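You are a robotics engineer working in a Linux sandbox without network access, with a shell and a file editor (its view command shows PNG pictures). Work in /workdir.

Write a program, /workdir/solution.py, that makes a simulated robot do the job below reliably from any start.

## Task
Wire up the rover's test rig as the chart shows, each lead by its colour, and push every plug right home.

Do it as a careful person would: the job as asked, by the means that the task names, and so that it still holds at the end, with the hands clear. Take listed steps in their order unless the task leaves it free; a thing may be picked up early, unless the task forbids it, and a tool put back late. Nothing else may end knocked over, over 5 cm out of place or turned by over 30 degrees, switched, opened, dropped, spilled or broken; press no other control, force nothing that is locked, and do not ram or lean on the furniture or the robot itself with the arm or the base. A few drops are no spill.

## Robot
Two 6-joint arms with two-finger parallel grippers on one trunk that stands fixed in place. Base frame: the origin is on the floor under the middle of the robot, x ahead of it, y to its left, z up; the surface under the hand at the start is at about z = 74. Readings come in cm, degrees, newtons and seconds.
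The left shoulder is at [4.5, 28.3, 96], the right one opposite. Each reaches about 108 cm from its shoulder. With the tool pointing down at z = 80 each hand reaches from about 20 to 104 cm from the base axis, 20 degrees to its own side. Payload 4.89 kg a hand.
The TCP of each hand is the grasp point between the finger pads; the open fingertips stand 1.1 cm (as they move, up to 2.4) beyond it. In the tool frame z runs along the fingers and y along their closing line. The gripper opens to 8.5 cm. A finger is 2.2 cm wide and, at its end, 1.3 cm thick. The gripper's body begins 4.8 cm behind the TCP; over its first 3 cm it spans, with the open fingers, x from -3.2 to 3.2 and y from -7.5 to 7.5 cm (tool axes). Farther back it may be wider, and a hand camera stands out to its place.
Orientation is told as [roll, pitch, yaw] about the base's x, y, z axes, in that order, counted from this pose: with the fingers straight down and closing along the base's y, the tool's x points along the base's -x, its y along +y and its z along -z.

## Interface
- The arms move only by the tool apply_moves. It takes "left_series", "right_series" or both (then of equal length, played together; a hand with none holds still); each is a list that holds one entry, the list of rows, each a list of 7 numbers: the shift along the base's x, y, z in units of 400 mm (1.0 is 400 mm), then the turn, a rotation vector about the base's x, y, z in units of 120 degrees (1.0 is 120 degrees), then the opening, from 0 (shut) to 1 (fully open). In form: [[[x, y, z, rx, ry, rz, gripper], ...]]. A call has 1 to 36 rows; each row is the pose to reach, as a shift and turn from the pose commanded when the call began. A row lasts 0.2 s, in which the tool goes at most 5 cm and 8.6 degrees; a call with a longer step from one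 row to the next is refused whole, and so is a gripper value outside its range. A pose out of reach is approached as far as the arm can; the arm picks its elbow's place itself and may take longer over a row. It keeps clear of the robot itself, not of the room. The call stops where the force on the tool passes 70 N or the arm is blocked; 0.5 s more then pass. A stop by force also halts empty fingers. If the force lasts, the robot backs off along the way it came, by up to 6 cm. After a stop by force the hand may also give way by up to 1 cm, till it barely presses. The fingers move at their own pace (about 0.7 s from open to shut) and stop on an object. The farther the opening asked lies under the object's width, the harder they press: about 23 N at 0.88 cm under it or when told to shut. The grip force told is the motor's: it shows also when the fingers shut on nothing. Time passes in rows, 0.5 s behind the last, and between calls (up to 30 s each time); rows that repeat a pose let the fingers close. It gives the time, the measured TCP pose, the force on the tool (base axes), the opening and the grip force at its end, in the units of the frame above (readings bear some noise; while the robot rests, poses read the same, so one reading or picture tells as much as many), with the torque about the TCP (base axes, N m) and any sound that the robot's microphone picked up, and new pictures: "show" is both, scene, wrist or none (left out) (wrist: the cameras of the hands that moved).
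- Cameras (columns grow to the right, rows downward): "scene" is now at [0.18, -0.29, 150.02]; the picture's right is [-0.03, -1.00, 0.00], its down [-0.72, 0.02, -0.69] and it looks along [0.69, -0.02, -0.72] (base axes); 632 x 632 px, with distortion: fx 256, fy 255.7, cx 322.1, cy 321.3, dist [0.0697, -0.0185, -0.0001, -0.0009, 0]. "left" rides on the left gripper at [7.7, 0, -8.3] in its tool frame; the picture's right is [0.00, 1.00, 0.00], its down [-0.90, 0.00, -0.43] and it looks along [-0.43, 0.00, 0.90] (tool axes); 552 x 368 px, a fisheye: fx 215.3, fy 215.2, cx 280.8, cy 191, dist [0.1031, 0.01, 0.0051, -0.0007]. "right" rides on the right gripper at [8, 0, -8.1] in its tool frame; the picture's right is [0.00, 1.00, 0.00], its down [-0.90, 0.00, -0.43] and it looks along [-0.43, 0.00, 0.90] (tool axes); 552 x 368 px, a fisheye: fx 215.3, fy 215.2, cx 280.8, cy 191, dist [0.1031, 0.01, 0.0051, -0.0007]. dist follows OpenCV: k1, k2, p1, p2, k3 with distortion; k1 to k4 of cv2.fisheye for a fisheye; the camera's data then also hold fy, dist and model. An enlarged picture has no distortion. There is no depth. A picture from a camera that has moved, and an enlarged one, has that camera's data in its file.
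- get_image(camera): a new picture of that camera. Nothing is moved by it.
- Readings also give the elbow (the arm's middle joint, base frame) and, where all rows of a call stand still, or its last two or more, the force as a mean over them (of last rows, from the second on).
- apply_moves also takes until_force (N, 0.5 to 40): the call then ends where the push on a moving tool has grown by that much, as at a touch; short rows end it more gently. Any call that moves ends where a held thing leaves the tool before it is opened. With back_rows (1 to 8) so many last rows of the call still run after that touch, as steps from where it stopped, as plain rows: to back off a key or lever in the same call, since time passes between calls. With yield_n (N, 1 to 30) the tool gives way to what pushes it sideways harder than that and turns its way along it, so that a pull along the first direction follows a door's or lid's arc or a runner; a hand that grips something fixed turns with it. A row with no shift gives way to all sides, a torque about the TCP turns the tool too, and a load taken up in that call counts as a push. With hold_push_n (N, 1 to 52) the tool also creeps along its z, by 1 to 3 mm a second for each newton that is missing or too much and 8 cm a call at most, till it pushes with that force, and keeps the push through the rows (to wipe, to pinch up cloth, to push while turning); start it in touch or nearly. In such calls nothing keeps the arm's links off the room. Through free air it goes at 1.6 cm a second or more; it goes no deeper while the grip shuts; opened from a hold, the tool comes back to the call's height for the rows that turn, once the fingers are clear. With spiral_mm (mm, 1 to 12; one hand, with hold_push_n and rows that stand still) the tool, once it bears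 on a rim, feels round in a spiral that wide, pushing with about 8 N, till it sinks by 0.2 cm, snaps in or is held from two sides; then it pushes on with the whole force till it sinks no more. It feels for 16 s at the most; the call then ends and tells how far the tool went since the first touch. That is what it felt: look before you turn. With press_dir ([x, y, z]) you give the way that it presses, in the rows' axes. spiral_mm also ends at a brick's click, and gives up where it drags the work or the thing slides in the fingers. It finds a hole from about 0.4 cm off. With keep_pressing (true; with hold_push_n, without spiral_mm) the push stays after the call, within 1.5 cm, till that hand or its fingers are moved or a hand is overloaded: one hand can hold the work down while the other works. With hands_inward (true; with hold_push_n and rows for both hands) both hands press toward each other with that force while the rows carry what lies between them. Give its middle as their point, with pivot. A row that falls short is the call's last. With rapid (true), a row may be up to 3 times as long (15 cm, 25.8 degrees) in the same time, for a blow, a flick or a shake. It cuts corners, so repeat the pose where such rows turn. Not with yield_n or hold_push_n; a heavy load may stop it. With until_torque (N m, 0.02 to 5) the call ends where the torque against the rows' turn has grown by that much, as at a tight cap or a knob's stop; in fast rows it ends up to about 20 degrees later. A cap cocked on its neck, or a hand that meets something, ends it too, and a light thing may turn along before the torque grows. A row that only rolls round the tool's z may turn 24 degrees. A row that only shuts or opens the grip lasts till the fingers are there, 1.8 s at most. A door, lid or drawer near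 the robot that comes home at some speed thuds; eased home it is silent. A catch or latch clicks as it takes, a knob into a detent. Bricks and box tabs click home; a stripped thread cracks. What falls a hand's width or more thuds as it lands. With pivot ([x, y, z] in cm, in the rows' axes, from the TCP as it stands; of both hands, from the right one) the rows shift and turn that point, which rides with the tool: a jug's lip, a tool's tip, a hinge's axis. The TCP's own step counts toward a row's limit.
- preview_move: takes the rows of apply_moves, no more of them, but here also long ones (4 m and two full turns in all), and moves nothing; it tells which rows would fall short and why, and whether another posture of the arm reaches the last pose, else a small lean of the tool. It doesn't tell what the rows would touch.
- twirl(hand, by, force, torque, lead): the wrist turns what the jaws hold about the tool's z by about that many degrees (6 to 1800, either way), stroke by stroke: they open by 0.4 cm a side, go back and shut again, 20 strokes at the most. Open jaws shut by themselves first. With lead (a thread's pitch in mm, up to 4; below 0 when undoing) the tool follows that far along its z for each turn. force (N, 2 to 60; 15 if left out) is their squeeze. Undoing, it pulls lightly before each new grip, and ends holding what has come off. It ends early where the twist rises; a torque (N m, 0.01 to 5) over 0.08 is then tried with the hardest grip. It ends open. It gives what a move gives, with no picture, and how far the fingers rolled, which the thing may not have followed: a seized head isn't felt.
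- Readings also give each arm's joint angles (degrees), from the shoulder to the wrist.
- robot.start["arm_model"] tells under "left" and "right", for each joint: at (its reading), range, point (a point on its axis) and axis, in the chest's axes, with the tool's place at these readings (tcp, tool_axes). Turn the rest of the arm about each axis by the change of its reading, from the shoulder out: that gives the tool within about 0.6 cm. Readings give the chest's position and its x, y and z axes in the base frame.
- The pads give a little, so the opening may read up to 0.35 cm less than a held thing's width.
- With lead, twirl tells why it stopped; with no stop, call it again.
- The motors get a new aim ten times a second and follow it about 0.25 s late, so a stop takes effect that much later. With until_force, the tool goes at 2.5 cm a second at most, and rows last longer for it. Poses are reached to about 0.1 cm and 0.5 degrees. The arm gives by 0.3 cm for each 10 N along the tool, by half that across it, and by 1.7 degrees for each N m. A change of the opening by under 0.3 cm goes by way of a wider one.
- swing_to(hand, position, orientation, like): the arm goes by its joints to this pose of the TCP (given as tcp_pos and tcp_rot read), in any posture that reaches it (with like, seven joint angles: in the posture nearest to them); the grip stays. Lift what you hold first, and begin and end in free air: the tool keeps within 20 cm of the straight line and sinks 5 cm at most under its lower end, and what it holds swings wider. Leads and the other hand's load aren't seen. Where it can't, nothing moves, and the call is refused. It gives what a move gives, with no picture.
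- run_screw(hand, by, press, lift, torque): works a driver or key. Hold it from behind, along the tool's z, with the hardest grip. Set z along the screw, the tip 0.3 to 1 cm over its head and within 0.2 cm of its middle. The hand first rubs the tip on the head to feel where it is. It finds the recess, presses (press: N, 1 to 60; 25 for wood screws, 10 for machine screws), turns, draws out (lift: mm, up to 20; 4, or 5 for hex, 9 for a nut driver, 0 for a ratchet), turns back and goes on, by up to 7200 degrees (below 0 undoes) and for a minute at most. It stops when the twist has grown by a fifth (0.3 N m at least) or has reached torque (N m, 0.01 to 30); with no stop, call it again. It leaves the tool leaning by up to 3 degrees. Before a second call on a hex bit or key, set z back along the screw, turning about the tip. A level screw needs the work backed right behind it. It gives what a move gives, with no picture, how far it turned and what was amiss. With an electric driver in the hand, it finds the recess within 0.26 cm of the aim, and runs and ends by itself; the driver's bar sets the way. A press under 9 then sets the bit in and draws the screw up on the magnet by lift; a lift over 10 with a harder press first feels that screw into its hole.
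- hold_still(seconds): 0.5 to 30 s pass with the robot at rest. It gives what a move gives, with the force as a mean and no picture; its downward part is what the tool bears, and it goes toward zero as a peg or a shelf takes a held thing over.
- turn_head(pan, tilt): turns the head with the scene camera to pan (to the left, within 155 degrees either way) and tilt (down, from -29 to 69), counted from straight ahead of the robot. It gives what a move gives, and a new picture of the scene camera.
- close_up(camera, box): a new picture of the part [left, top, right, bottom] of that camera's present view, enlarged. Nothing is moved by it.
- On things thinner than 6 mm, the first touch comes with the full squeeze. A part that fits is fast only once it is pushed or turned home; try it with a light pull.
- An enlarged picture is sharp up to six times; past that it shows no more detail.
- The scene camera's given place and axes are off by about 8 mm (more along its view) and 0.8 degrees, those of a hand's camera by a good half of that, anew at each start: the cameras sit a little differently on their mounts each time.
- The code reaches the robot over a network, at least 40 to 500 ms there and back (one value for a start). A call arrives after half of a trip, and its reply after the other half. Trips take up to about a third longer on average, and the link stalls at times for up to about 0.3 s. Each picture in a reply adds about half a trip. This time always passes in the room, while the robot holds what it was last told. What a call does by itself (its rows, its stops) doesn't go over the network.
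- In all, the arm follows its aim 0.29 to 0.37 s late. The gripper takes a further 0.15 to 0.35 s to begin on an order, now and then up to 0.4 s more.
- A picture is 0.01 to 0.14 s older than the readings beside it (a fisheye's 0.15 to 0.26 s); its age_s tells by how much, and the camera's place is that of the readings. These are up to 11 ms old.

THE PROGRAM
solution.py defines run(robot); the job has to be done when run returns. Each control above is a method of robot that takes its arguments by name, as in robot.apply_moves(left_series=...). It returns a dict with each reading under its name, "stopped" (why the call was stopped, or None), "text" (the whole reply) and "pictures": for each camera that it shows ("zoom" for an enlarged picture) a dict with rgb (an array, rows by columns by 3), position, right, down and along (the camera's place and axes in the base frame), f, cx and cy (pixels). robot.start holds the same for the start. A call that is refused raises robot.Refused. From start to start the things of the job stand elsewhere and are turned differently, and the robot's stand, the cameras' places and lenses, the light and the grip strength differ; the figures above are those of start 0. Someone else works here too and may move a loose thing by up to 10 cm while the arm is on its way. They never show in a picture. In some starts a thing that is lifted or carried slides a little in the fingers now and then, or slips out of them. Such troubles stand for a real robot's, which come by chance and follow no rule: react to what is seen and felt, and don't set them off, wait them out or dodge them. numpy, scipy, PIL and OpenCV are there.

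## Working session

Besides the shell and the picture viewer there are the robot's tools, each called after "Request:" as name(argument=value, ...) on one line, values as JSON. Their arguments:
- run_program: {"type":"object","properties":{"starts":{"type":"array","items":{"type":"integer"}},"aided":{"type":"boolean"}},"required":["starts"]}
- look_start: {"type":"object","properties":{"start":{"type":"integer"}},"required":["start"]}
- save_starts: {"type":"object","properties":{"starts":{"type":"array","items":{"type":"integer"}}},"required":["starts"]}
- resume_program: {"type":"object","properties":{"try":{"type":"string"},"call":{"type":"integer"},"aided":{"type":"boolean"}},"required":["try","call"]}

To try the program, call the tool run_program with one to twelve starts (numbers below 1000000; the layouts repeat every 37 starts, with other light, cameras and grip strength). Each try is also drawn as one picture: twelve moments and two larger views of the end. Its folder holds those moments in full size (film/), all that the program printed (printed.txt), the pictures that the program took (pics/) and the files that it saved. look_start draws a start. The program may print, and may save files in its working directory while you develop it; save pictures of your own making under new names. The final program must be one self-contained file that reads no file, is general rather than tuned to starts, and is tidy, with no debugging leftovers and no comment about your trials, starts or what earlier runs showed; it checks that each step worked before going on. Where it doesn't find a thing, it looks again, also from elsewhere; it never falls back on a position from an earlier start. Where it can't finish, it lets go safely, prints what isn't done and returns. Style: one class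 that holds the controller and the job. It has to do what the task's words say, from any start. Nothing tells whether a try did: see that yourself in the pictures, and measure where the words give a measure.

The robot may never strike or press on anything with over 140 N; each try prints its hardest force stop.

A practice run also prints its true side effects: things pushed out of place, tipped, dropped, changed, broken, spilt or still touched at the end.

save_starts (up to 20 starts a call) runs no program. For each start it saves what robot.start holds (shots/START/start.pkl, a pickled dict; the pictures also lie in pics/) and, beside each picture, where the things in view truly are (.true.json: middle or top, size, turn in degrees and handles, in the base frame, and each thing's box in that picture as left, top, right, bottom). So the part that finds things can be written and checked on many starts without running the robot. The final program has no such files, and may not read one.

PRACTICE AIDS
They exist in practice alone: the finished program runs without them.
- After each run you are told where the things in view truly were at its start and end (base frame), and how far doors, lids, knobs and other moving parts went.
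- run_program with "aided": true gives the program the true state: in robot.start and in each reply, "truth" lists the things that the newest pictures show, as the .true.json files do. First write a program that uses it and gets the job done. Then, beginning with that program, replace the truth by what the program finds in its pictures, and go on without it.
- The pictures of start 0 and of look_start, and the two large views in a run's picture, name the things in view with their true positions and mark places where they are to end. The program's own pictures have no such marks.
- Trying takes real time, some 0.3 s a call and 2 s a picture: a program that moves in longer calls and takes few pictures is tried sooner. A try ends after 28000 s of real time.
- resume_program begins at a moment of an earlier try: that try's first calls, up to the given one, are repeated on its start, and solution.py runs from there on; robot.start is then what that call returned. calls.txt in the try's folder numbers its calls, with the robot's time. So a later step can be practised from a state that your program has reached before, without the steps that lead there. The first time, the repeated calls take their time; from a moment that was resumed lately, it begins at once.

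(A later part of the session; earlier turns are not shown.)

```bash
cd /workdir/dev; cat head.py see.py
```

```text
from itertools import combinations, permutations

import cv2
import numpy as np
from scipy.ndimage import percentile_filter
from scipy.optimize import least_squares
from scipy.spatial.transform import Rotation

# Lengths are in cm, angles in degrees, forces in N. The work is planned in the rig's frame: its origin lies on the
# table under the controller's middle socket, x points into the rig's face, y to the left and z up.
TABLE_Z = 74.0
SOCKET_Z = 2.9
SOCKETS = {'GPS unit': 22.5, 'CAMERA unit': 14.5, 'GPS': 7.6, 'CAM': 3.8, 'RADIO': 0.0, 'DRIVE': -3.8, 'POWER': -7.6,
           'RADIO unit': -14.5, 'DRIVER unit': -22.5, '12 V unit': -30.5}
CHART = {'white': ('GPS unit', 'GPS'), 'blue': ('CAMERA unit', 'CAM'), 'yellow': ('RADIO', 'RADIO unit'),
         'green': ('DRIVE', 'DRIVER unit'), 'red': ('POWER', '12 V unit')}
LEAD = {socket: colour for colour, pair in CHART.items() for socket in pair}
PARTNER = {one: other for pair in CHART.values() for one, other in (pair, pair[::-1])}
PAINT = {'red': (0, 18, 0.49), 'yellow': (52, 16, 0.57), 'green': (136, 35, 0.4), 'blue': (223, 20, 0.44)}
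MOUTH = {'white': (1.3, 0.55), 'blue': (1.3, 0.55), 'yellow': (1.3, 0.9), 'green': (1.3, 0.9), 'red': (0.68, 0.68)}
TIP = {'white': 0.9, 'blue': 0.9, 'yellow': 1.3, 'green': 1.3, 'red': 1.0}
BODY = np.array([1.5, 0.9, 0.65])  # half the size of a plug's body
REACH = 90.3  # of a wrist from its arm's first axis, with the hand low over the table
WRIST = 24.2  # from the TCP back to the wrist
OPEN = 2.6  # the opening that goes round a plug and fits between two seated ones
GRIPS = [(along, across, twist) for along in (-0.12, -0.5, -0.9)  # where, on a plug, and how turned the fingers may be
         for across, twist in ((0, 0), (0.2, 0), (-0.2, 0), (0, 10), (0, -10))]
SIDE = {'left': 1, 'right': -1}
AHEAD, LEFT, UP = np.eye(3)
DOWNWARD = np.diag([-1.0, 1.0, -1.0])
CORNERS = np.array([[x, y, z] for x in (-1, 1) for y in (-1, 1) for z in (-1, 1)], float)


def turn(roll=0.0, pitch=0.0, yaw=0.0):
    return Rotation.from_euler('xyz', [roll, pitch, yaw], degrees=True).as_matrix()


def ramp(value, low, high):
    return np.clip((value - low) / (high - low), 0, 1)


def points(x, y, z):
    return np.stack(np.broadcast_arrays(x, y, z), -1).astype(float)


def mouth(socket):
    return np.array([0.0, SOCKETS[socket], SOCKET_Z])


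def seat(socket):
    """Where the middle of a plug's body is when the plug is home."""
    return mouth(socket) - BODY[0] * AHEAD


def tool_axes(yaw=0.0, lean=0.0):
    """A hand's axes with the fingers down, turned by a yaw and with their tips leaning ahead."""
    return turn(pitch=-lean, yaw=yaw) @ DOWNWARD


def tips_at(place, axes, height):
    """Where the TCP is when the fingers point through a place and their tips are so high above the table."""
    tcp = height - 2.38 * axes[2, 2] + 1.1 * abs(axes[2, 0])
    return place + axes[:, 2] * (tcp - place[2]) / axes[2, 2]


def facing(yaw):
    """The yaw of a hand that grasps a thing lying at this yaw, with its camera away from the rig."""
    return yaw if abs(yaw) <= 100 else yaw - np.copysign(180, yaw)


def project(view, places):
    """The pixels at which points appear in a view."""
    local = (np.asarray(places, float) - view['position']) @ view['axes'].T
    depth = np.maximum(local[..., 2], 1e-3)
    x, y = local[..., 0] / depth, local[..., 1] / depth
    k = view.get('dist')
    if k is not None:
        r = np.hypot(x, y) + 1e-9
        if view.get('model') == 'fisheye':
            a = np.arctan(r)
            gain = a * (1 + k[0] * a**2 + k[1] * a**4 + k[2] * a**6 + k[3] * a**8) / r
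        else:
            r = np.minimum(r, 2.0)
            gain = 1 + k[0] * r**2 + k[1] * r**4 + k[4] * r**6
        x, y = x * gain, y * gain
    return np.stack([x * view['f'] + view['cx'], y * view.get('fy', view['f']) + view['cy']], -1)


def sample(image, pixels):
    pixels = np.asarray(pixels, np.float32)
    return cv2.remap(image, pixels[..., 0], pixels[..., 1], cv2.INTER_LINEAR, borderMode=cv2.BORDER_REPLICATE)


def inside(view, pixels, margin=0):
    size = np.array(view['rgb'].shape[1::-1])
    return ((pixels >= margin) & (pixels <= size - 1 - margin)).all(-1)


def remount(view, error):
    """The view with its camera shifted and turned in its own axes."""
    return dict(view, position=view['position'] + error[:3] @ view['axes'],
                axes=Rotation.from_rotvec(error[3:], degrees=True).as_matrix() @ view['axes'])


def from_rig(view, rig):
    """A base-frame view told in the frame of a rig at (x, y, z, yaw)."""
    axes = turn(yaw=rig[3])
    return dict(view, position=(view['position'] - rig[:3]) @ axes, axes=view['axes'] @ axes)


def peak(score):
    """Row and column of a map's highest value, to a fraction of a cell; None if it lies on the rim."""
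    i, j = np.unravel_index(np.argmax(score), score.shape)
    if not (0 < i < score.shape[0] - 1 and 0 < j < score.shape[1] - 1):
        return None
    lines = np.array([score[i - 1:i + 2, j], score[i, j - 1:j + 2]])
    return [i, j] + 0.5 * (lines[:, 0] - lines[:, 2]) / np.minimum(lines @ [1, -2, 1], -1e-9)


def hsv(rgb, grey):
    """Hue, saturation and brightness in a light in which the table, of the given colour, is neutral and 1 bright."""
    return cv2.split(cv2.cvtColor(((rgb + 2.0) / grey).astype(np.float32), cv2.COLOR_RGB2HSV))


def paint(hue, saturation, value, colour):
    """How surely each pixel shows a coloured lead."""
    middle, spread, half = PAINT[colour]
    return (ramp(abs((hue - middle + 180) % 360 - 180), spread, 0.65 * spread)
            * ramp(saturation, half - 0.16, half + 0.16) * ramp(value, 0.12, 0.25)).astype(np.float32)


def disc(radius):
    return cv2.getStructuringElement(cv2.MORPH_ELLIPSE, (2 * int(radius + 0.5) + 1,) * 2)


def plan_view(view, low, high, cell):
    """The table between two corners as seen from above, with maps of each lead and of its cable alone."""
    low = np.asarray(low, float)
    grid = points(np.arange(low[0], high[0], cell)[:, None], np.arange(low[1], high[1], cell), BODY[2])
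    pixels = project(view, np.minimum(grid, [-0.8, np.inf, np.inf]))
    rgb = sample(view['rgb'], pixels)
    seen = np.pad((inside(view, pixels) & (grid[..., 0] < -0.8))[1:-1, 1:-1], 1)
    grey = np.median(rgb[seen] if seen.any() else rgb[0], axis=0) + 2.0
    hue, saturation, value = hsv(rgb, grey)
    tint = {colour: paint(hue, saturation, value, colour) * seen for colour in PAINT}
    table = cv2.resize(np.where((saturation < 0.25) & (value > 0.5), value, 1).astype(np.float32), None,
                       fx=cell / 0.25, fy=cell / 0.25, interpolation=cv2.INTER_AREA)
    level = np.maximum(percentile_filter(table, 55, 25), cv2.morphologyEx(table, cv2.MORPH_OPEN, disc(6)))
    pale = ramp(saturation, 0.28, 0.16) * seen
    bright = value / cv2.resize(level, value.shape[::-1])
    tint['white'] = (pale * ramp(bright, 1.05, 1.25)).astype(np.float32)
    thin = lambda image: cv2.morphologyEx(image, cv2.MORPH_TOPHAT, disc(0.4 / cell))
    cable = {colour: thin(tint[colour]) for colour in PAINT}
    cable['white'] = (pale * ramp(bright, 0.95, 1.1) * ramp(thin(bright), 0.12, 0.28)).astype(np.float32)
    return dict(tint=tint, cable=cable, seen=seen, grid=grid, low=low, cell=cell, grey=grey, eye=view['position'])


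def cell_of(plan, places):
    """Row and column at which points show in a plan view."""
    rays = np.asarray(places, float) - plan['eye']
    flat = plan['eye'] + rays * (BODY[2] - plan['eye'][2]) / rays[..., 2:]
    return (flat[..., :2] - plan['low']) / plan['cell']


def read(plan, image, places):
    """What one of a plan view's maps holds at these points."""
    cells = cell_of(plan, places)[..., ::-1]
    return sample(image.astype(np.float32), cells.reshape(-1, cells.shape[-2], 2)).reshape(cells.shape[:-1])


def zone(along, across, height, step=0.1):
    """Points that fill a level rectangle."""
    return points(np.arange(along[0], along[1] + 0.01, step)[:, None], np.arange(across[0], across[1] + 0.01, step),
                  height).reshape(-1, 3)


def put(shape, place, yaw):
    """Points turned by a yaw and set over a place on the table."""
    return shape @ turn(yaw=yaw).T + np.asarray(place) * [1, 1, 0]


def plug_masks(plan, place, yaw, origin, size):
    """Where a level plug's body, strain relief, first piece of cable and top show in a part of a plan view."""
    angles = np.arange(12) * np.pi / 6
    ring = lambda x, r, z=0.0: points(x, r * np.cos(angles), z + r * np.sin(angles))
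    body = np.vstack([CORNERS * (BODY - 0.1 * (1 - axis)) for axis in np.eye(3)])
    parts = (body, np.vstack([ring(-1.5, 0.42), ring(-2.5, 0.3)]), np.vstack([ring(-2.5, 0.19), ring(-3.6, 0.19, -0.1)]),
             body[body[:, 2] > 0])
    masks = np.zeros((4, *size), np.uint8)
    for mask, part in zip(masks, parts):
        corners = cell_of(plan, put(part + place[2] * UP, place, yaw)) - origin
        cv2.fillConvexPoly(mask, cv2.convexHull(np.int32(np.round(corners[:, ::-1] * 16))), 1, shift=4)
    return masks


def match_plug(plan, tint, colour, around, reach, yaws):
    """The lying plug that best explains a colour's map near a place."""
    cell = plan['cell']
    pad, span = int(4.2 / cell), int(reach / cell)
    middle = cell_of(plan, around)
    patch = cv2.getRectSubPix(tint, (2 * (pad + span) + 1,) * 2, tuple(middle[::-1]))
    best = dict(score=-np.inf)
    for yaw in yaws:
        masks = plug_masks(plan, around, yaw, middle - pad, (2 * pad + 1,) * 2)
        body, whole = masks[3 if colour == 'white' else 0], masks.max(0)  # white sides are as dull as the table
        tail, ring = whole - masks[0], cv2.dilate(masks[:2].max(0), disc(0.4 / cell)) * (1 - whole)
        kernel = 0.75 * body / body.sum() + 0.25 * tail / max(tail.sum(), 1) - 0.7 * ring / ring.sum()
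        score = cv2.matchTemplate(patch, kernel.astype(np.float32), cv2.TM_CCORR)
        if score.max() > best['score']:
            top = np.array(np.unravel_index(np.argmax(score), score.shape))
            best = dict(score=float(score.max()), colour=colour, yaw=(yaw + 180.0) % 360 - 180,
                        place=around + points(*(top - span) * cell, 0))
    return best


def foreign(plan, colour):
    """Where a plan view shows leads of any other colour."""
    return np.max([tint for other, tint in plan['tint'].items() if other != colour], axis=0)


def find_plugs(plan, colour, seated):
    """The plugs of one colour in a plan view, but for those in the given sockets, the surest first."""
    tint, tried, found = plan['tint'][colour], np.ones(plan['seen'].shape, np.uint8), []
    for socket in seated.intersection(CHART[colour]):
        tint = tint * (1 - cv2.dilate(plug_masks(plan, seat(socket), 0, 0, tint.shape)[:2].max(0), disc(0.2 / plan['cell'])))
    hidden = cv2.dilate(foreign(plan, colour), disc(0.12 / plan['cell']))
    tint = np.maximum(tint, np.minimum(cv2.morphologyEx(tint, cv2.MORPH_CLOSE, disc(0.6 / plan['cell'])), 0.8 * hidden))
    while len(found) < 2 and np.count_nonzero(tried == 0) * plan['cell']**2 < 25:
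        blobs = cv2.blur(tint, (int(1.7 / plan['cell']) | 1,) * 2) * tried
        i, j = np.unravel_index(np.argmax(blobs), blobs.shape)
        if blobs[i, j] < 0.4:
            break
        cv2.circle(tried, (int(j), int(i)), int(1.1 / plan['cell']), 0, -1)
        plug = match_plug(plan, tint, colour, plan['grid'][i, j], 1.3, range(0, 360, 12))
        plug = match_plug(plan, tint, colour, plug['place'], 0.4, plug['yaw'] + np.arange(-9, 10, 3))
        if plug['score'] > 0.42:
            found.append(plug)
            tint *= 1 - plug_masks(plan, plug['place'], plug['yaw'], 0, tint.shape).max(0)
    return sorted(found, key=lambda plug: -plug['score'])


def plug_edges():
    """Points on a plug's outline as seen from behind and above: core point, direction, outward side and radius."""
    r = 0.13
    x, y, z = BODY - r
    edges = [[x, v, z, *LEFT, 1, 0, 1, r] for v in np.linspace(-0.7, 0.7, 12)]
    for side in (-1, 1):
        edges += [[u, side * y, z, *AHEAD, 0, side, 0, r] for u in np.linspace(-1.3, 1.3, 7)]
        edges += [[-x, side * y, w, *UP, 0, side, 0, r] for w in np.linspace(-0.45, 0.45, 4)]
        edges += [[-x, side * v, -z, *LEFT, -1, 0, -1, r] for v in np.linspace(0.5, 0.75, 5)]
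        edges += [[-1.5 - u, 0, 0, *AHEAD, 0, side, 0, 0.42 - 0.12 * u] for u in np.linspace(0.45, 0.95, 5)]
        edges += [[-2.5, side * v, -np.sqrt(0.09 - v * v), *LEFT, -1, 0, -1, 0] for v in (0.23, 0.25)]
    return np.array(edges, float)


def edge_image(view, colour, grey):
    """Each pixel's brightness and how surely it has a lead's colour."""
    rgb = cv2.GaussianBlur(view['rgb'].astype(np.float32), (0, 0), 1.0)
    hue, saturation, value = hsv(rgb, grey)
    own = ramp(saturation, 0.45, 0.25) if colour == 'white' else paint(hue, saturation, value, colour)
    return np.dstack([np.log(rgb @ [0.3, 0.55, 0.15] + 4), own]).astype(np.float32)


def outline_fit(view, image, colour, places, axes):
    """For many poses of a plug, how much of its outline lies on edges of the picture."""
    edges = plug_edges()
    core, along, outward = (edges[:, k:k + 3] @ axes.transpose(0, 2, 1) for k in (0, 3, 6))
    core = core + places[:, None]
    normal = np.cross(along, core - view['position'])
    normal *= (np.sign((normal * outward).sum(-1)) / np.linalg.norm(normal, axis=-1))[..., None]
    rim = project(view, core + normal * edges[:, 9:])
    slope = project(view, core + normal * (edges[:, 9:] + 0.1)) - rim
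    deep, within, without, far = (sample(image, rim + share * slope) for share in (-1, -0.25, 0.25, 1))
    step = np.tanh(abs(within - without)[..., 0] / 0.16)
    contrast = step if colour == 'white' else (deep - far)[..., 1]
    return (deep[..., 1] * (0.6 * step + 0.4 * contrast)).mean(1)


def fit_plug(view, colour, grey, place, axes, spread, pivot=0.0):
    """Refine a plug's pose on a picture. spread tells how far it may be off: along its own axes, then about them,
    turning round a pivot so far ahead of its middle."""
    image = edge_image(view, colour, grey)
    random = np.random.default_rng(0)
    free = np.array(spread) > 0
    count = 60 * 2**free.sum()
    pool = np.vstack([np.zeros(6), random.normal(size=(5 * count, 6)) * random.uniform(0.15, 1.2, (5 * count, 1))])
    for scale in (0.3, 0.2, 0.12, 0.07, 0.04, 0.02, 0):
        change = pool * spread
        turned = axes @ Rotation.from_rotvec(change[:, 3:], degrees=True).as_matrix()
        places = place + change[:, :3] @ axes.T + pivot * (axes[:, 0] - turned[:, :, 0])
        fit = outline_fit(view, image, colour, places, turned)
        order = np.argsort(0.03 * np.log1p(4 * (pool[:, free]**2).sum(1)) - fit)
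        best = pool[order[:1 + int(0.1 * count * scale)]]
        pool = np.vstack([best, best[random.integers(len(best), size=count)] + scale * random.normal(size=(count, 6))])
    return dict(place=places[order[0]], axes=turned[order[0]], change=change[order[0]], fit=float(fit[order[0]]))


def socket_response(view, socket, reach, cell):
    """How well a socket's outline fits at each place of the face around the expected one."""
    half = np.array(MOUTH[LEAD[socket]]) / 2
    pad, span = int(0.85 / cell), int(reach / cell)
    u, v = np.meshgrid(*[np.arange(-pad, pad + 1) * cell] * 2)
    depth = np.hypot(u, v) - half[0] if half[0] == half[1] else np.maximum(abs(u) - half[0], abs(v) - half[1])
    kernel = depth * np.exp(-0.5 * (depth / max(0.04, 1.2 * cell))**2)
    kernel /= np.where(kernel > 0, kernel[kernel > 0].sum(), -kernel[kernel < 0].sum())
    steps = np.arange(-pad - span, pad + span + 1) * cell
    pixels = project(view, mouth(socket) + points(0, steps, steps[:, None]))
    face = np.log(sample(view['rgb'], pixels).astype(np.float32) @ np.float32([0.3, 0.55, 0.15]) + 8)
    return cv2.matchTemplate(face, kernel.astype(np.float32), cv2.TM_CCORR)


def find_socket(view, socket, reach, least=0.25):
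    """Where a view shows an empty socket's middle, or None."""
    cell = 0.02
    score = socket_response(view, socket, reach, cell)
    top = peak(score)
    if top is None or score.max() < least:
        return None
    up, along = (top - len(score) // 2) * cell
    return mouth(socket) + [0, along, up]


def find_sockets(view, reach, least):
    """The pixels of the sockets in a view whose camera may be off by so much."""
    shown = [socket for socket in SOCKETS if inside(view, project(view, mouth(socket)), 25)]
    if not shown:
        return {}
    middle = np.mean([mouth(socket) for socket in shown], axis=0)
    cell, best = 0.06, (0.0, view)
    for yaw in np.arange(-4.5, 4.6, 1.5) if reach > 1.5 else [0]:
        for depth in np.arange(-reach, reach + 0.1, 0.4):
            moved = from_rig(view, np.r_[middle - turn(yaw=yaw) @ middle - depth * AHEAD, yaw])
            score = cv2.blur(sum(np.clip(cv2.dilate(socket_response(moved, socket, reach, cell), np.ones((3, 3))), 0, 0.6)
                                 for socket in shown), (3, 3))
            if score.max() > best[0]:
                up, along = (np.array(np.unravel_index(np.argmax(score), score.shape)) - len(score) // 2) * cell
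                best = (score.max(), dict(moved, position=moved['position'] - [0, along, up]))
    found = {socket: find_socket(best[1], socket, 0.3, least) for socket in shown}
    return {socket: project(best[1], place) for socket, place in found.items() if place is not None}


def spot_rig(view):
    """The rig's rough pose (x, y, z, yaw) from its orange controller and azure camera unit, or None."""
    cell, best = 0.5, (1.5, None)

    def mean(image, x0, x1, y0, y1):
        blurred = cv2.blur(image.astype(np.float32), (int((y1 - y0) / cell), int((x1 - x0) / cell)))
        return np.roll(blurred, (-round((x0 + x1) / 2 / cell), -round((y0 + y1) / 2 / cell)), (0, 1))

    for yaw in range(-24, 25, 3):
        grid = points(np.arange(50, 125, cell)[:, None], np.arange(-60, 60, cell), TABLE_Z) @ turn(yaw=yaw).T
        r, g, b = np.moveaxis(sample(view['rgb'], project(view, grid)).astype(np.float32) + 6, -1, 0)
        orange = ramp(np.log(r / b), 0.6, 1.0) * (r > 1.25 * g) * (g > 1.15 * b)
        azure = ramp(np.log(b / r), 0.1, 0.35)
        score = (mean(orange, 0, 2, -10, 10) + mean(orange, 0, 7, -10, 10) - mean(orange, -2, 0, -10, 10)
                 - mean(orange, 0, 4, -13, -10) - mean(orange, 0, 4, 10, 13) + mean(azure, 0, 5, 11.5, 17.5))
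        if score.max() > best[0]:
            best = (score.max(), np.r_[grid[np.unravel_index(np.argmax(score), score.shape)], yaw])
    return best[1]


def around(plan, plug, maps):
    """Maps of the leads in a plan view, with a loose plug itself taken out."""
    body = cv2.dilate(plug_masks(plan, plug['place'], plug['yaw'], 0, plan['seen'].shape).max(0), disc(0.2 / plan['cell']))
    return {colour: image * (1 - body) if colour == plug['colour'] else image for colour, image in plan[maps].items()}


def cables_at(plan, plug):
    """For each lead, how many cm of its cable lie on a plug, and how many where the fingers come down."""
    area = lambda image, shape: read(plan, image, put(shape, plug['place'], plug['yaw'])).sum() * 0.01 / 0.38
    top, side = zone((-1.3, 1.3), (-0.7, 0.7), 1.35), zone((-1.4, 3.6), (1.1, 3.2), 1.2)
    return {colour: np.array([area(cable, top), area(cable, side) + area(cable, side * [1, -1, 1])])
            for colour, cable in around(plan, plug, 'cable').items()}


def way_in(plan, plug, solids):
    """The nearest place, in a plug's own axes, where shut fingers can come down to its top without meeting a lead."""
    leads = [*around(plan, plug, 'cable').values(), *(around(plan, plug, 'tint')[colour] for colour in PAINT)]
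    offsets = zone((-1.5, 2.5), (-3, 3), 0, 0.25)
    fingers = put(offsets[:, None] + zone((-1.4, 1.4), (-1.6, 1.6), 1.7), plug['place'], plug['yaw'])
    cost = (read(plan, np.max(leads, axis=0), fingers).mean(1) + 0.008 * np.linalg.norm(offsets, axis=1)
            + 0.008 * np.maximum(-offsets[:, 0], 0))
    cost += [slack(place, plug['yaw'], 0, solids) < 0 for place in put(offsets, plug['place'], plug['yaw'])]
    return offsets[np.argmin(cost)]


def trace_cable(plan, plug):
    """Points half a cm apart along a loose plug's cable, each with the yaw that leads back to the plug."""
    own, hidden = plan['tint'][plug['colour']], foreign(plan, plug['colour'])
    image = np.maximum(cv2.blur(own, (int(0.3 / plan['cell']) | 1,) * 2), 0.4 * hidden)
    courses = [(-swing / 180, [(put(np.array([-2.5, 0, 0.65]), plug['place'], plug['yaw'] + swing), plug['yaw'] + swing)])
               for swing in (0, 180)]
    bends = np.arange(-18, 19, 3)
    for step in range(30):
        longer = []
        for score, course in courses:
            place, yaw = course[-1]
            angles = np.radians(yaw + bends)
            ends = points(place[0] - 0.5 * np.cos(angles), place[1] - 0.5 * np.sin(angles), max(0.2, 0.6 - 0.05 * step))
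            gains = read(plan, image, ends) - (bends / 30)**2
            longer += [(score + gain, course + [(end, yaw + bend)]) for gain, end, bend in zip(gains, ends, bends)]
        courses = sorted(longer, key=lambda entry: -entry[0])[:25]
    return [(place, (yaw + 180) % 360 - 180) for place, yaw in courses[0][1]]


def distance(plug, other):
    return np.linalg.norm(plug['place'] - other['place'])


def slack(place, yaw, gap, solids):
    """How far fingers that come down round a place, with this yaw and opening, stay from the rig and from solid points."""
    local = abs((solids - place) @ turn(yaw=yaw))
    from_rig_face = -place[0] - abs(turn(yaw=yaw)[0, :2]) @ [1.6, 3.1 + gap / 2]
    return np.maximum(local[:, 0] - 1.1, local[:, 1] - 1.3 - gap / 2).min(initial=from_rig_face)


def crowding(socket, plug):
    """How much a plug in this socket threatens to hem in a loose plug, which may yet be dragged a few cm."""
    x, y, _ = plug['place']
    closely_set = abs(SOCKETS[socket]) < 10
    return (1 + closely_set) * ramp(x, -16, -8) * np.exp(-((y - SOCKETS[socket]) / 4.5)**2)


def covering(socket, plug):
    """How likely the cable from this socket, with both of its ends plugged in, is to run over a loose plug."""
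    back = np.arange(4, 19, 0.5)
    drift = (SOCKETS[PARTNER[socket]] - SOCKETS[socket]) * np.interp(back, [5, 10, 16, 19], [0, 0.08, 0.27, 0.5])
    local = abs((points(-back, SOCKETS[socket] + drift, 0) - plug['place']) @ turn(yaw=plug['yaw']))
    clear = np.maximum(local[:, 0] - 1.8, local[:, 1] - 2.0)
    return np.max(0.5 - 0.5 * np.tanh(clear / np.interp(back, [6, 10, 16], [0.6, 1.2, 3])))
```

```bash
cd /workdir/dev; sed -n 1,340p job.py
```

```text
class Wiring:
    """Plugs each lead of the test rig into the two sockets that the chart gives for its colour."""

    def __init__(self, robot):
        self.robot = robot
        self.state = dict(robot.start)
        self.grip = {hand: 1.0 for hand in SIDE}
        self.heard = ''
        self.rig = np.zeros(4)
        self.mount = {camera: np.zeros(6) for camera in ('left', 'right', 'scene')}
        self.lens = {camera: self.as_view(picture) for camera, picture in robot.start['pictures'].items()}
        self.eye = {}
        for hand in SIDE:
            place, axes = self.pose(hand)
            self.eye[hand] = ((self.lens[hand]['position'] - place) @ axes, self.lens[hand]['axes'] @ axes)
        self.sightings = []
        self.grey = {}
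        self.table = None
        self.plugs = {}
        self.seated = set()
        self.failures = dict.fromkeys(SOCKETS, 0)
        self.misses = dict.fromkeys(SOCKETS, 0)
        self.drawn = dict.fromkeys(SOCKETS, 0)

    # Moving

    def in_rig(self, place):
        return (np.asarray(place, float) - self.rig[:3]) @ turn(yaw=self.rig[3])

    def pose(self, hand):
        axes = turn(yaw=-self.rig[3]) @ turn(*self.state[hand + '_tcp_rot']) @ DOWNWARD
        return self.in_rig(self.state[hand + '_tcp_pos']), axes

    def gap(self, hand):
        return self.state[hand + '_finger_gap']

    def force(self, hand):
        return np.array(self.state[hand + '_contact_force']) @ turn(yaw=self.rig[3])

    def reach_left(self, hand, place, axes):
        """By how much a hand could reach beyond this pose."""
        axis = np.add(self.robot.start['arm_model'][hand]['point'][0], self.robot.start['chest position'])
        return REACH - np.linalg.norm((place - WRIST * axes[:, 2] - self.in_rig(axis))[..., :2], axis=-1)

    def choose_hand(self, *poses):
        """The hand and the least lean that reach all these (place, yaw) pairs, or None."""
        for lean in (0, 7, 14):
            spare = {hand: min(self.reach_left(hand, place, tool_axes(yaw, lean)) for place, yaw in poses)
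                     for hand in SIDE}
            if max(spare.values()) > 0:
                return max(spare, key=spare.get), lean
        return None

    def play(self, hand, rows, **options):
        """Play rows of shift, turn and opening; tell whether they ran to their end."""
        to_base = turn(yaw=self.rig[3])
        for first in range(0, len(rows), 36):
            part = np.array(rows[first:first + 36], float)
            before = np.array(rows[first - 1], float) if first else np.zeros(7)
            spin = Rotation.from_rotvec(part[:, 3:6], degrees=True) * Rotation.from_rotvec(-before[3:6], degrees=True)
            part[:, :3] = (part[:, :3] - before[:3]) @ to_base.T / 40
            part[:, 3:6] = spin.as_rotvec(degrees=True) @ to_base.T / 120
            reply = self.robot.apply_moves(**{hand + '_series': [part.tolist()]}, **options)
            self.state.update(reply)
            self.heard += ''.join(line for line in reply['text'].split('\n') if line.startswith('heard'))
            if reply['stopped']:
                return False
        return True

    def move(self, hand, *path, axes=None, gap=None, step=3.0, rest=0, **options):
        """Go through the points of a path in straight lines, turning to the given axes on its longest leg."""
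        place, now = self.pose(hand)
        if gap is not None:
            self.grip[hand] = gap / 8.5
        spin = np.zeros(3) if axes is None else Rotation.from_matrix(axes @ now.T).as_rotvec(degrees=True)
        corners = np.array([place, *(path or [place])], float) - place
        legs = np.diff(corners, axis=0)
        turning = int(np.argmax(np.linalg.norm(legs * [1, 1, 0.01], axis=1)))
        rows = []
        for k, leg in enumerate(legs):
            count = np.ceil(max(1, np.linalg.norm(leg) / step, np.linalg.norm(spin) / 7 * (k == turning)))
            rows += [[*(corners[k] + share * leg), *(spin * np.clip(k - turning + share, 0, 1)), self.grip[hand]]
                     for share in np.arange(1, count + 1) / count]
        return self.play(hand, rows + rows[-1:] * rest, **options)

    def shift(self, hand, by, **options):
        return self.move(hand, self.pose(hand)[0] + by, **options)

    def settle(self, hand, place, axes):
        """Take out what a move has left undone; tell whether the hand is there."""
        for _ in range(3):
            now, now_axes = self.pose(hand)
            miss = np.linalg.norm(place - now)
            if miss > 1.5 or (miss < 0.04 and Rotation.from_matrix(axes @ now_axes.T).magnitude() < 0.008):
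                break
            self.move(hand, place, axes=axes, step=0.5, rest=1)
        return np.linalg.norm(place - self.pose(hand)[0]) < 0.2

    def travel(self, hand, place, axes, height=10.0, **options):
        """Go to a pose, keeping at least so high over the table on the way."""
        ends = [end + (height - end[2]) * UP for end in (self.pose(hand)[0], place) if end[2] < height - 0.1]
        return self.move(hand, *ends, place, axes=axes, **options)

    def park(self, hand):
        place = self.in_rig([52.0, 46.0 * SIDE[hand], TABLE_Z + 26])
        if np.linalg.norm(place - self.pose(hand)[0]) > 2:
            self.travel(hand, place, tool_axes(), height=14, step=4.5)

    def take_hand(self, hand):
        """Leave the space over the table to one hand."""
        for other in SIDE:
            if other != hand:
                self.park(other)

    # Looking

    @staticmethod
    def as_view(picture):
        u, _, v = np.linalg.svd(np.array([picture['right'], picture['down'], picture['along']], float))
        return dict(picture, axes=u @ v, position=np.array(picture['position'], float))

    def close_up(self, camera, places):
        """An enlarged picture that holds the given points, in the base frame and with the camera's given pose."""
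        lens = from_rig(self.lens[camera], self.rig)
        if camera in SIDE:
            (place, axes), (offset, own) = self.pose(camera), self.eye[camera]
            lens.update(position=place + axes @ offset, axes=own @ axes.T)
        pixels = project(remount(lens, self.mount[camera]), places)
        size = np.array(lens['rgb'].shape[1::-1])
        low = np.clip(pixels.min(0), 0, size - 30)
        high = np.clip(pixels.max(0), low + 30, size)
        reply = self.robot.close_up(camera=camera, box=[int(edge) for edge in (*low, *high)])
        return self.as_view(reply['pictures']['zoom'])

    def look(self, camera, places):
        return from_rig(remount(self.close_up(camera, places), self.mount[camera]), self.rig)

    def look_at_grip(self, hand):
        place, axes = self.pose(hand)
        return self.look(hand, place + np.array([[-4.2, 0, -1], [3.2, 0, 2.3], [0, 2.4, 2], [0, -2.4, 2]]) @ axes.T)

    # Finding the rig

    def find_rig(self):
        """Find the rig, then measure it together with the way each camera sits on its mount."""
        for pan in (None, 0, 25, -25):
            if pan is not None:
                self.lens['scene'] = self.as_view(self.robot.turn_head(pan=pan, tilt=45)['pictures']['scene'])
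            rig = spot_rig(self.as_view(self.robot.get_image(camera='scene')['pictures']['scene']))
            if rig is not None:
                self.rig, self.mount, self.sightings = rig, dict.fromkeys(self.mount, np.zeros(6)), []
                if all(self.calibrate(hand) for hand in SIDE) and len({s for *_, seen in self.sightings for s in seen}) > 7:
                    self.sight('scene', [mouth('GPS unit') + 4 * LEFT, mouth('12 V unit') - 4 * LEFT], 3.6, 0.08)
                    return True
        return False

    def calibrate(self, hand):
        side, seen = SIDE[hand], 0
        offset, own = self.eye[hand]
        for along, roll, pitch, yaw, away in ((2, 0, -30, 0, 22), (2, 0, -20, -30, 19), (2, 22, -15, 0, 19),
                                              (8, 0, -38, 0, 18), (12, 0, -5, 0, 18), (18, -22, -20, 25, 20)):
            axes = turn(roll * side, pitch, yaw * side) @ DOWNWARD
            right, down, ahead = own @ axes.T
            target = np.array([0, along * side, SOCKET_Z])
            self.travel(hand, target - away * ahead - axes @ offset, axes, height=8, rest=2)
            seen += self.sight(hand, target + 0.55 * away * np.array([right, -right, down, -down]), 1.2 if seen else 3.2)
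        self.park(hand)
        return seen >= 4

    def sight(self, camera, places, reach, least=0.25):
        """Find sockets in a new picture, and fit the rig's pose and the cameras' mounts to all that were seen."""
        picture = self.close_up(camera, places)
        found = find_sockets(from_rig(remount(picture, self.mount[camera]), self.rig), reach, least)
        if len(found) < (4 if reach > 1.5 else 2):
            return False
        sightings = self.sightings + [(camera, picture, found)]
        split = lambda x: dict(zip(self.mount, x[4:].reshape(-1, 6)))

        def misfit(x):
            errors = [project(from_rig(remount(view, split(x)[name]), x[:4]), [*map(mouth, seen)]) - [*seen.values()]
                      for name, view, seen in sightings]
            return np.r_[np.concatenate(errors).ravel(), 0.5 * x[4:], 0.3 * (x[2] - TABLE_Z)]

        rough = least_squares(misfit, np.concatenate([self.rig, *self.mount.values()])).x
        fitted = least_squares(misfit, rough, loss='cauchy', f_scale=0.7).x
        if abs(split(fitted)[camera]).max() > (1.8 if camera in SIDE else 4):
            return False
        self.rig, self.mount, self.sightings = fitted[:4], split(fitted), sightings
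        return True

    # Finding the plugs

    def survey(self):
        """Map the table from the head, with both hands out of the way, and tell each empty socket its plug."""
        self.take_hand(None)
        view = self.look('scene', points([0, 0, -26, -26], [34, -42, 34, -42], 0))
        self.table = plan_view(view, (-33, -48), (0, 40), 0.125)
        self.plugs = {}
        for colour in CHART:
            found = find_plugs(self.table, colour, self.seated)
            if sum(plug['score'] > 0.6 for plug in found) > len(self.empty(colour)):
                self.seated -= {socket for socket in CHART[colour] if socket in self.seated and not self.inspect(socket)}
            self.pair_up(colour, found if len(found) >= len(self.empty(colour)) else self.search(colour, found))

    def search(self, colour, found):
        """Look for a lead's loose plugs with the hands, from over each part of the table, and add them to those found."""
        for along in (22, 6, -12, -30):
            middle = np.array([-13.0, along, 0])
            hand, lean = self.choose_hand((middle, 0)) or (None, 0)
            if hand:
                self.take_hand(hand)
                self.travel(hand, middle + [5, 0, 22], tool_axes(0, lean), gap=8.5, step=4.5, rest=2)
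                view = self.look(hand, put(zone((-15, 13), (-15, 15), 0, 2), middle, 0))
                plan = plan_view(view, middle[:2] - [20, 16], middle[:2] + [13, 16], 0.1)
                found += find_plugs(plan, colour, self.seated)
        found.sort(key=lambda plug: -plug['score'])
        return found[:1] + [plug for plug in found if distance(plug, found[0]) > 1.5]

    def empty(self, colour):
        return [socket for socket in CHART[colour] if socket not in self.seated]

    def loose(self):
        return [socket for socket in self.plugs if socket not in self.seated]

    def pair_up(self, colour, found):
        """Share a lead's loose plugs out among its empty sockets, so that it doesn't cross itself."""
        self.plugs.update({socket: dict(colour=colour, place=seat(socket), yaw=0.0)
                           for socket in CHART[colour] if socket in self.seated})
        sockets = self.empty(colour)
        found = sorted(found[:len(sockets)], key=lambda plug: -plug['place'][1])
        if len(found) == 1:
            sockets.sort(key=lambda socket: abs(SOCKETS[socket] - found[0]['place'][1]))
        self.plugs.update(zip(sockets, found))

    # Planning. A cable that is laid over a loose plug, or a plug close beside it, keeps the fingers from it.

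    def solids(self, socket):
        """Points of all plugs but this socket's, with the stiff ends of the seated ones' cables."""
        body, tail = zone((-1.5, 1.5), (-0.9, 0.9), 0, 0.3), lambda length: zone((-length, 2.3), (-0.3, 0.3), 0, 0.3)
        shapes = [put(np.vstack([body, tail(3.7 if name in self.seated else 2.4)]), plug['place'], plug['yaw'])
                  for name, plug in self.plugs.items() if name != socket]
        return np.vstack([np.empty((0, 3)), *shapes])

    def best_grip(self, socket):
        """The place and yaw at which the fingers have most room round a loose plug, and the room they have."""
        plug, solids, offers = self.plugs[socket], self.solids(socket), []
        for along, across, twist in GRIPS:
            place, yaw = plug['place'] + turn(yaw=plug['yaw']) @ [along, across, 0], facing(plug['yaw']) + twist
            room = slack(place, yaw, OPEN, solids)
            offers.append((min(room, 0.3) + 0.2 * along - 0.4 * abs(across) - 0.012 * abs(twist), place, yaw, room))
        return max(offers, key=lambda offer: offer[0])[1:]

    def hemmed_in(self, socket):
        return self.best_grip(socket)[2] < -0.1

    def harm(self, first, later):
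        """What speaks against plugging in the lead of one colour before that of another."""
        own, others = ([self.plugs[name] for name in self.loose() if LEAD[name] == colour] for colour in (first, later))
        cost = sum(crowding(socket, plug) + 0.5 * covering(socket, plug) for socket in self.empty(first) for plug in others)
        for plug in own:
            cost += 0.6 * ramp(cables_at(self.table, plug)[later][0], 0.2, 0.7)
            cost += 0.3 * sum(distance(plug, other) < 3.2 for other in others)
        return cost + 0.2 * min(self.failures[socket] for socket in CHART[first]) + 2 - len(own)

    def risk_to_partner(self, socket):
        """How likely a lead's other end is to be hemmed in once this end is plugged in."""
        if PARTNER[socket] not in self.loose():
            return 0
        plug, other = self.plugs[socket], self.plugs[PARTNER[socket]]
        push = (SOCKETS[socket] - plug['place'][1]) * np.sign(other['place'][1] - plug['place'][1])
        return (sum(crowding(name, other) for name in self.seated | {socket}) + 0.5 * ramp(other['place'][0], -7, -4)
                + 0.08 * max(push, 0))

    def next_socket(self):
        """The socket to fill next, or None. A lead that is begun is finished before any other is touched."""
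        hopeful = [socket for socket in self.loose() if self.failures[socket] < 12]
        begun = [socket for socket in hopeful if PARTNER[socket] in self.seated]
        if begun or not hopeful:
            return max(begun, key=self.failures.get, default=None)
        colours = [colour for colour in CHART if set(CHART[colour]).intersection(hopeful)]
        harms = {pair: self.harm(*pair) for pair in permutations(colours, 2)}
        order = min(permutations(colours), key=lambda order: sum(harms[pair] for pair in combinations(order, 2)))
        return min((socket for socket in hopeful if LEAD[socket] == order[0]),
                   key=lambda name: self.risk_to_partner(name) + 0.3 * self.hemmed_in(name) + 0.1 * self.failures[name])

    def endangered(self, socket):
        """A loose plug near the rig that should be drawn back before this socket is filled, or None."""
        for name in sorted(self.loose(), key=lambda name: -self.plugs[name]['place'][0]):
            plug = self.plugs[name]
            risk = (self.risk_to_partner(socket) if name == PARTNER[socket]
                    else sum(crowding(empty, plug) for empty in self.empty(LEAD[socket])))
            if name != socket and plug['place'][0] > -8 and risk > 0.3 and self.drawn[name] < 3:
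                return name
        return None

    def free_spot(self, socket, yaw, hand, lean):
        """A clear place on the table for this socket's plug, within this hand's reach and one's for the socket."""
        plug = self.plugs[socket]
        spots = zone((-20, -9), (-40, 32), BODY[2], 1.0)
        clutter = np.max(list(around(self.table, plug, 'tint').values()), axis=0)
        room = zone((-2.5, 3.0), (-3.2, 3.2), 0.4, 0.2) @ turn(yaw=yaw).T
        cost = 12 * read(self.table, clutter, spots[:, None] * [1, 1, 0] + room).mean(1)
        cost += 0.04 * np.linalg.norm(spots - plug['place'], axis=1) + 0.02 * np.linalg.norm(spots - seat(socket), axis=1)
        cost += 10 * (self.reach_left(hand, spots, tool_axes(yaw, lean)) < 0)
        cost += 2 * np.array([self.choose_hand((spot, yaw), (seat(socket), 0)) is None for spot in spots])
        if PARTNER[socket] in self.plugs:
            apart = spots - self.plugs[PARTNER[socket]]['place']
            cost += 0.5 * np.maximum(np.linalg.norm(apart, axis=1) - 26, 0)
            cost += ramp(apart[:, 1] * np.sign(SOCKETS[socket] - SOCKETS[PARTNER[socket]]), 5, 0)
        return spots[np.argmin(cost)]

    # Handling a plug

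    def hover(self, hand, lean, socket):
        """Look at a loose plug from close above and note how it lies now. Gives the plan view and if it shows the plug."""
        self.take_hand(hand)
        for _ in range(3):
            plug = self.plugs[socket]
            yaw = facing(plug['yaw'])
            self.travel(hand, plug['place'] + 8.5 * UP, tool_axes(yaw, lean), height=9, gap=OPEN, step=4.5, rest=2)
            view = self.look(hand, put(points([4, -13, 0, 0], [0, 0, 7.5, -7.5], 0), plug['place'], yaw))
            plan = plan_view(view, plug['place'][:2] - 14, plug['place'][:2] + 14, 0.06)
            self.grey[hand] = plan['grey']
            found = min(find_plugs(plan, plug['colour'], self.seated), key=lambda one: distance(one, plug), default=None)
            if found is None or distance(found, plug) > 4:
                break
            self.plugs[socket] = found
            if distance(found, plug) < 1.2 and abs(facing(found['yaw']) - yaw) < 20:
                self.refine(hand, found, view, [0.2, 0.2, 0, 0, 0, 4])
                return plan, True
        return plan, False

    def refine(self, hand, plug, view, spread):
        """Measure a lying plug's place and yaw on its outline, if the view shows it from behind."""
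        if facing(plug['yaw']) == plug['yaw']:
            fit = fit_plug(view, plug['colour'], self.grey[hand], plug['place'], turn(yaw=plug['yaw']), spread)
            if fit['fit'] > 0.45:
                plug.update(place=fit['place'], yaw=plug['yaw'] + fit['change'][5])
```

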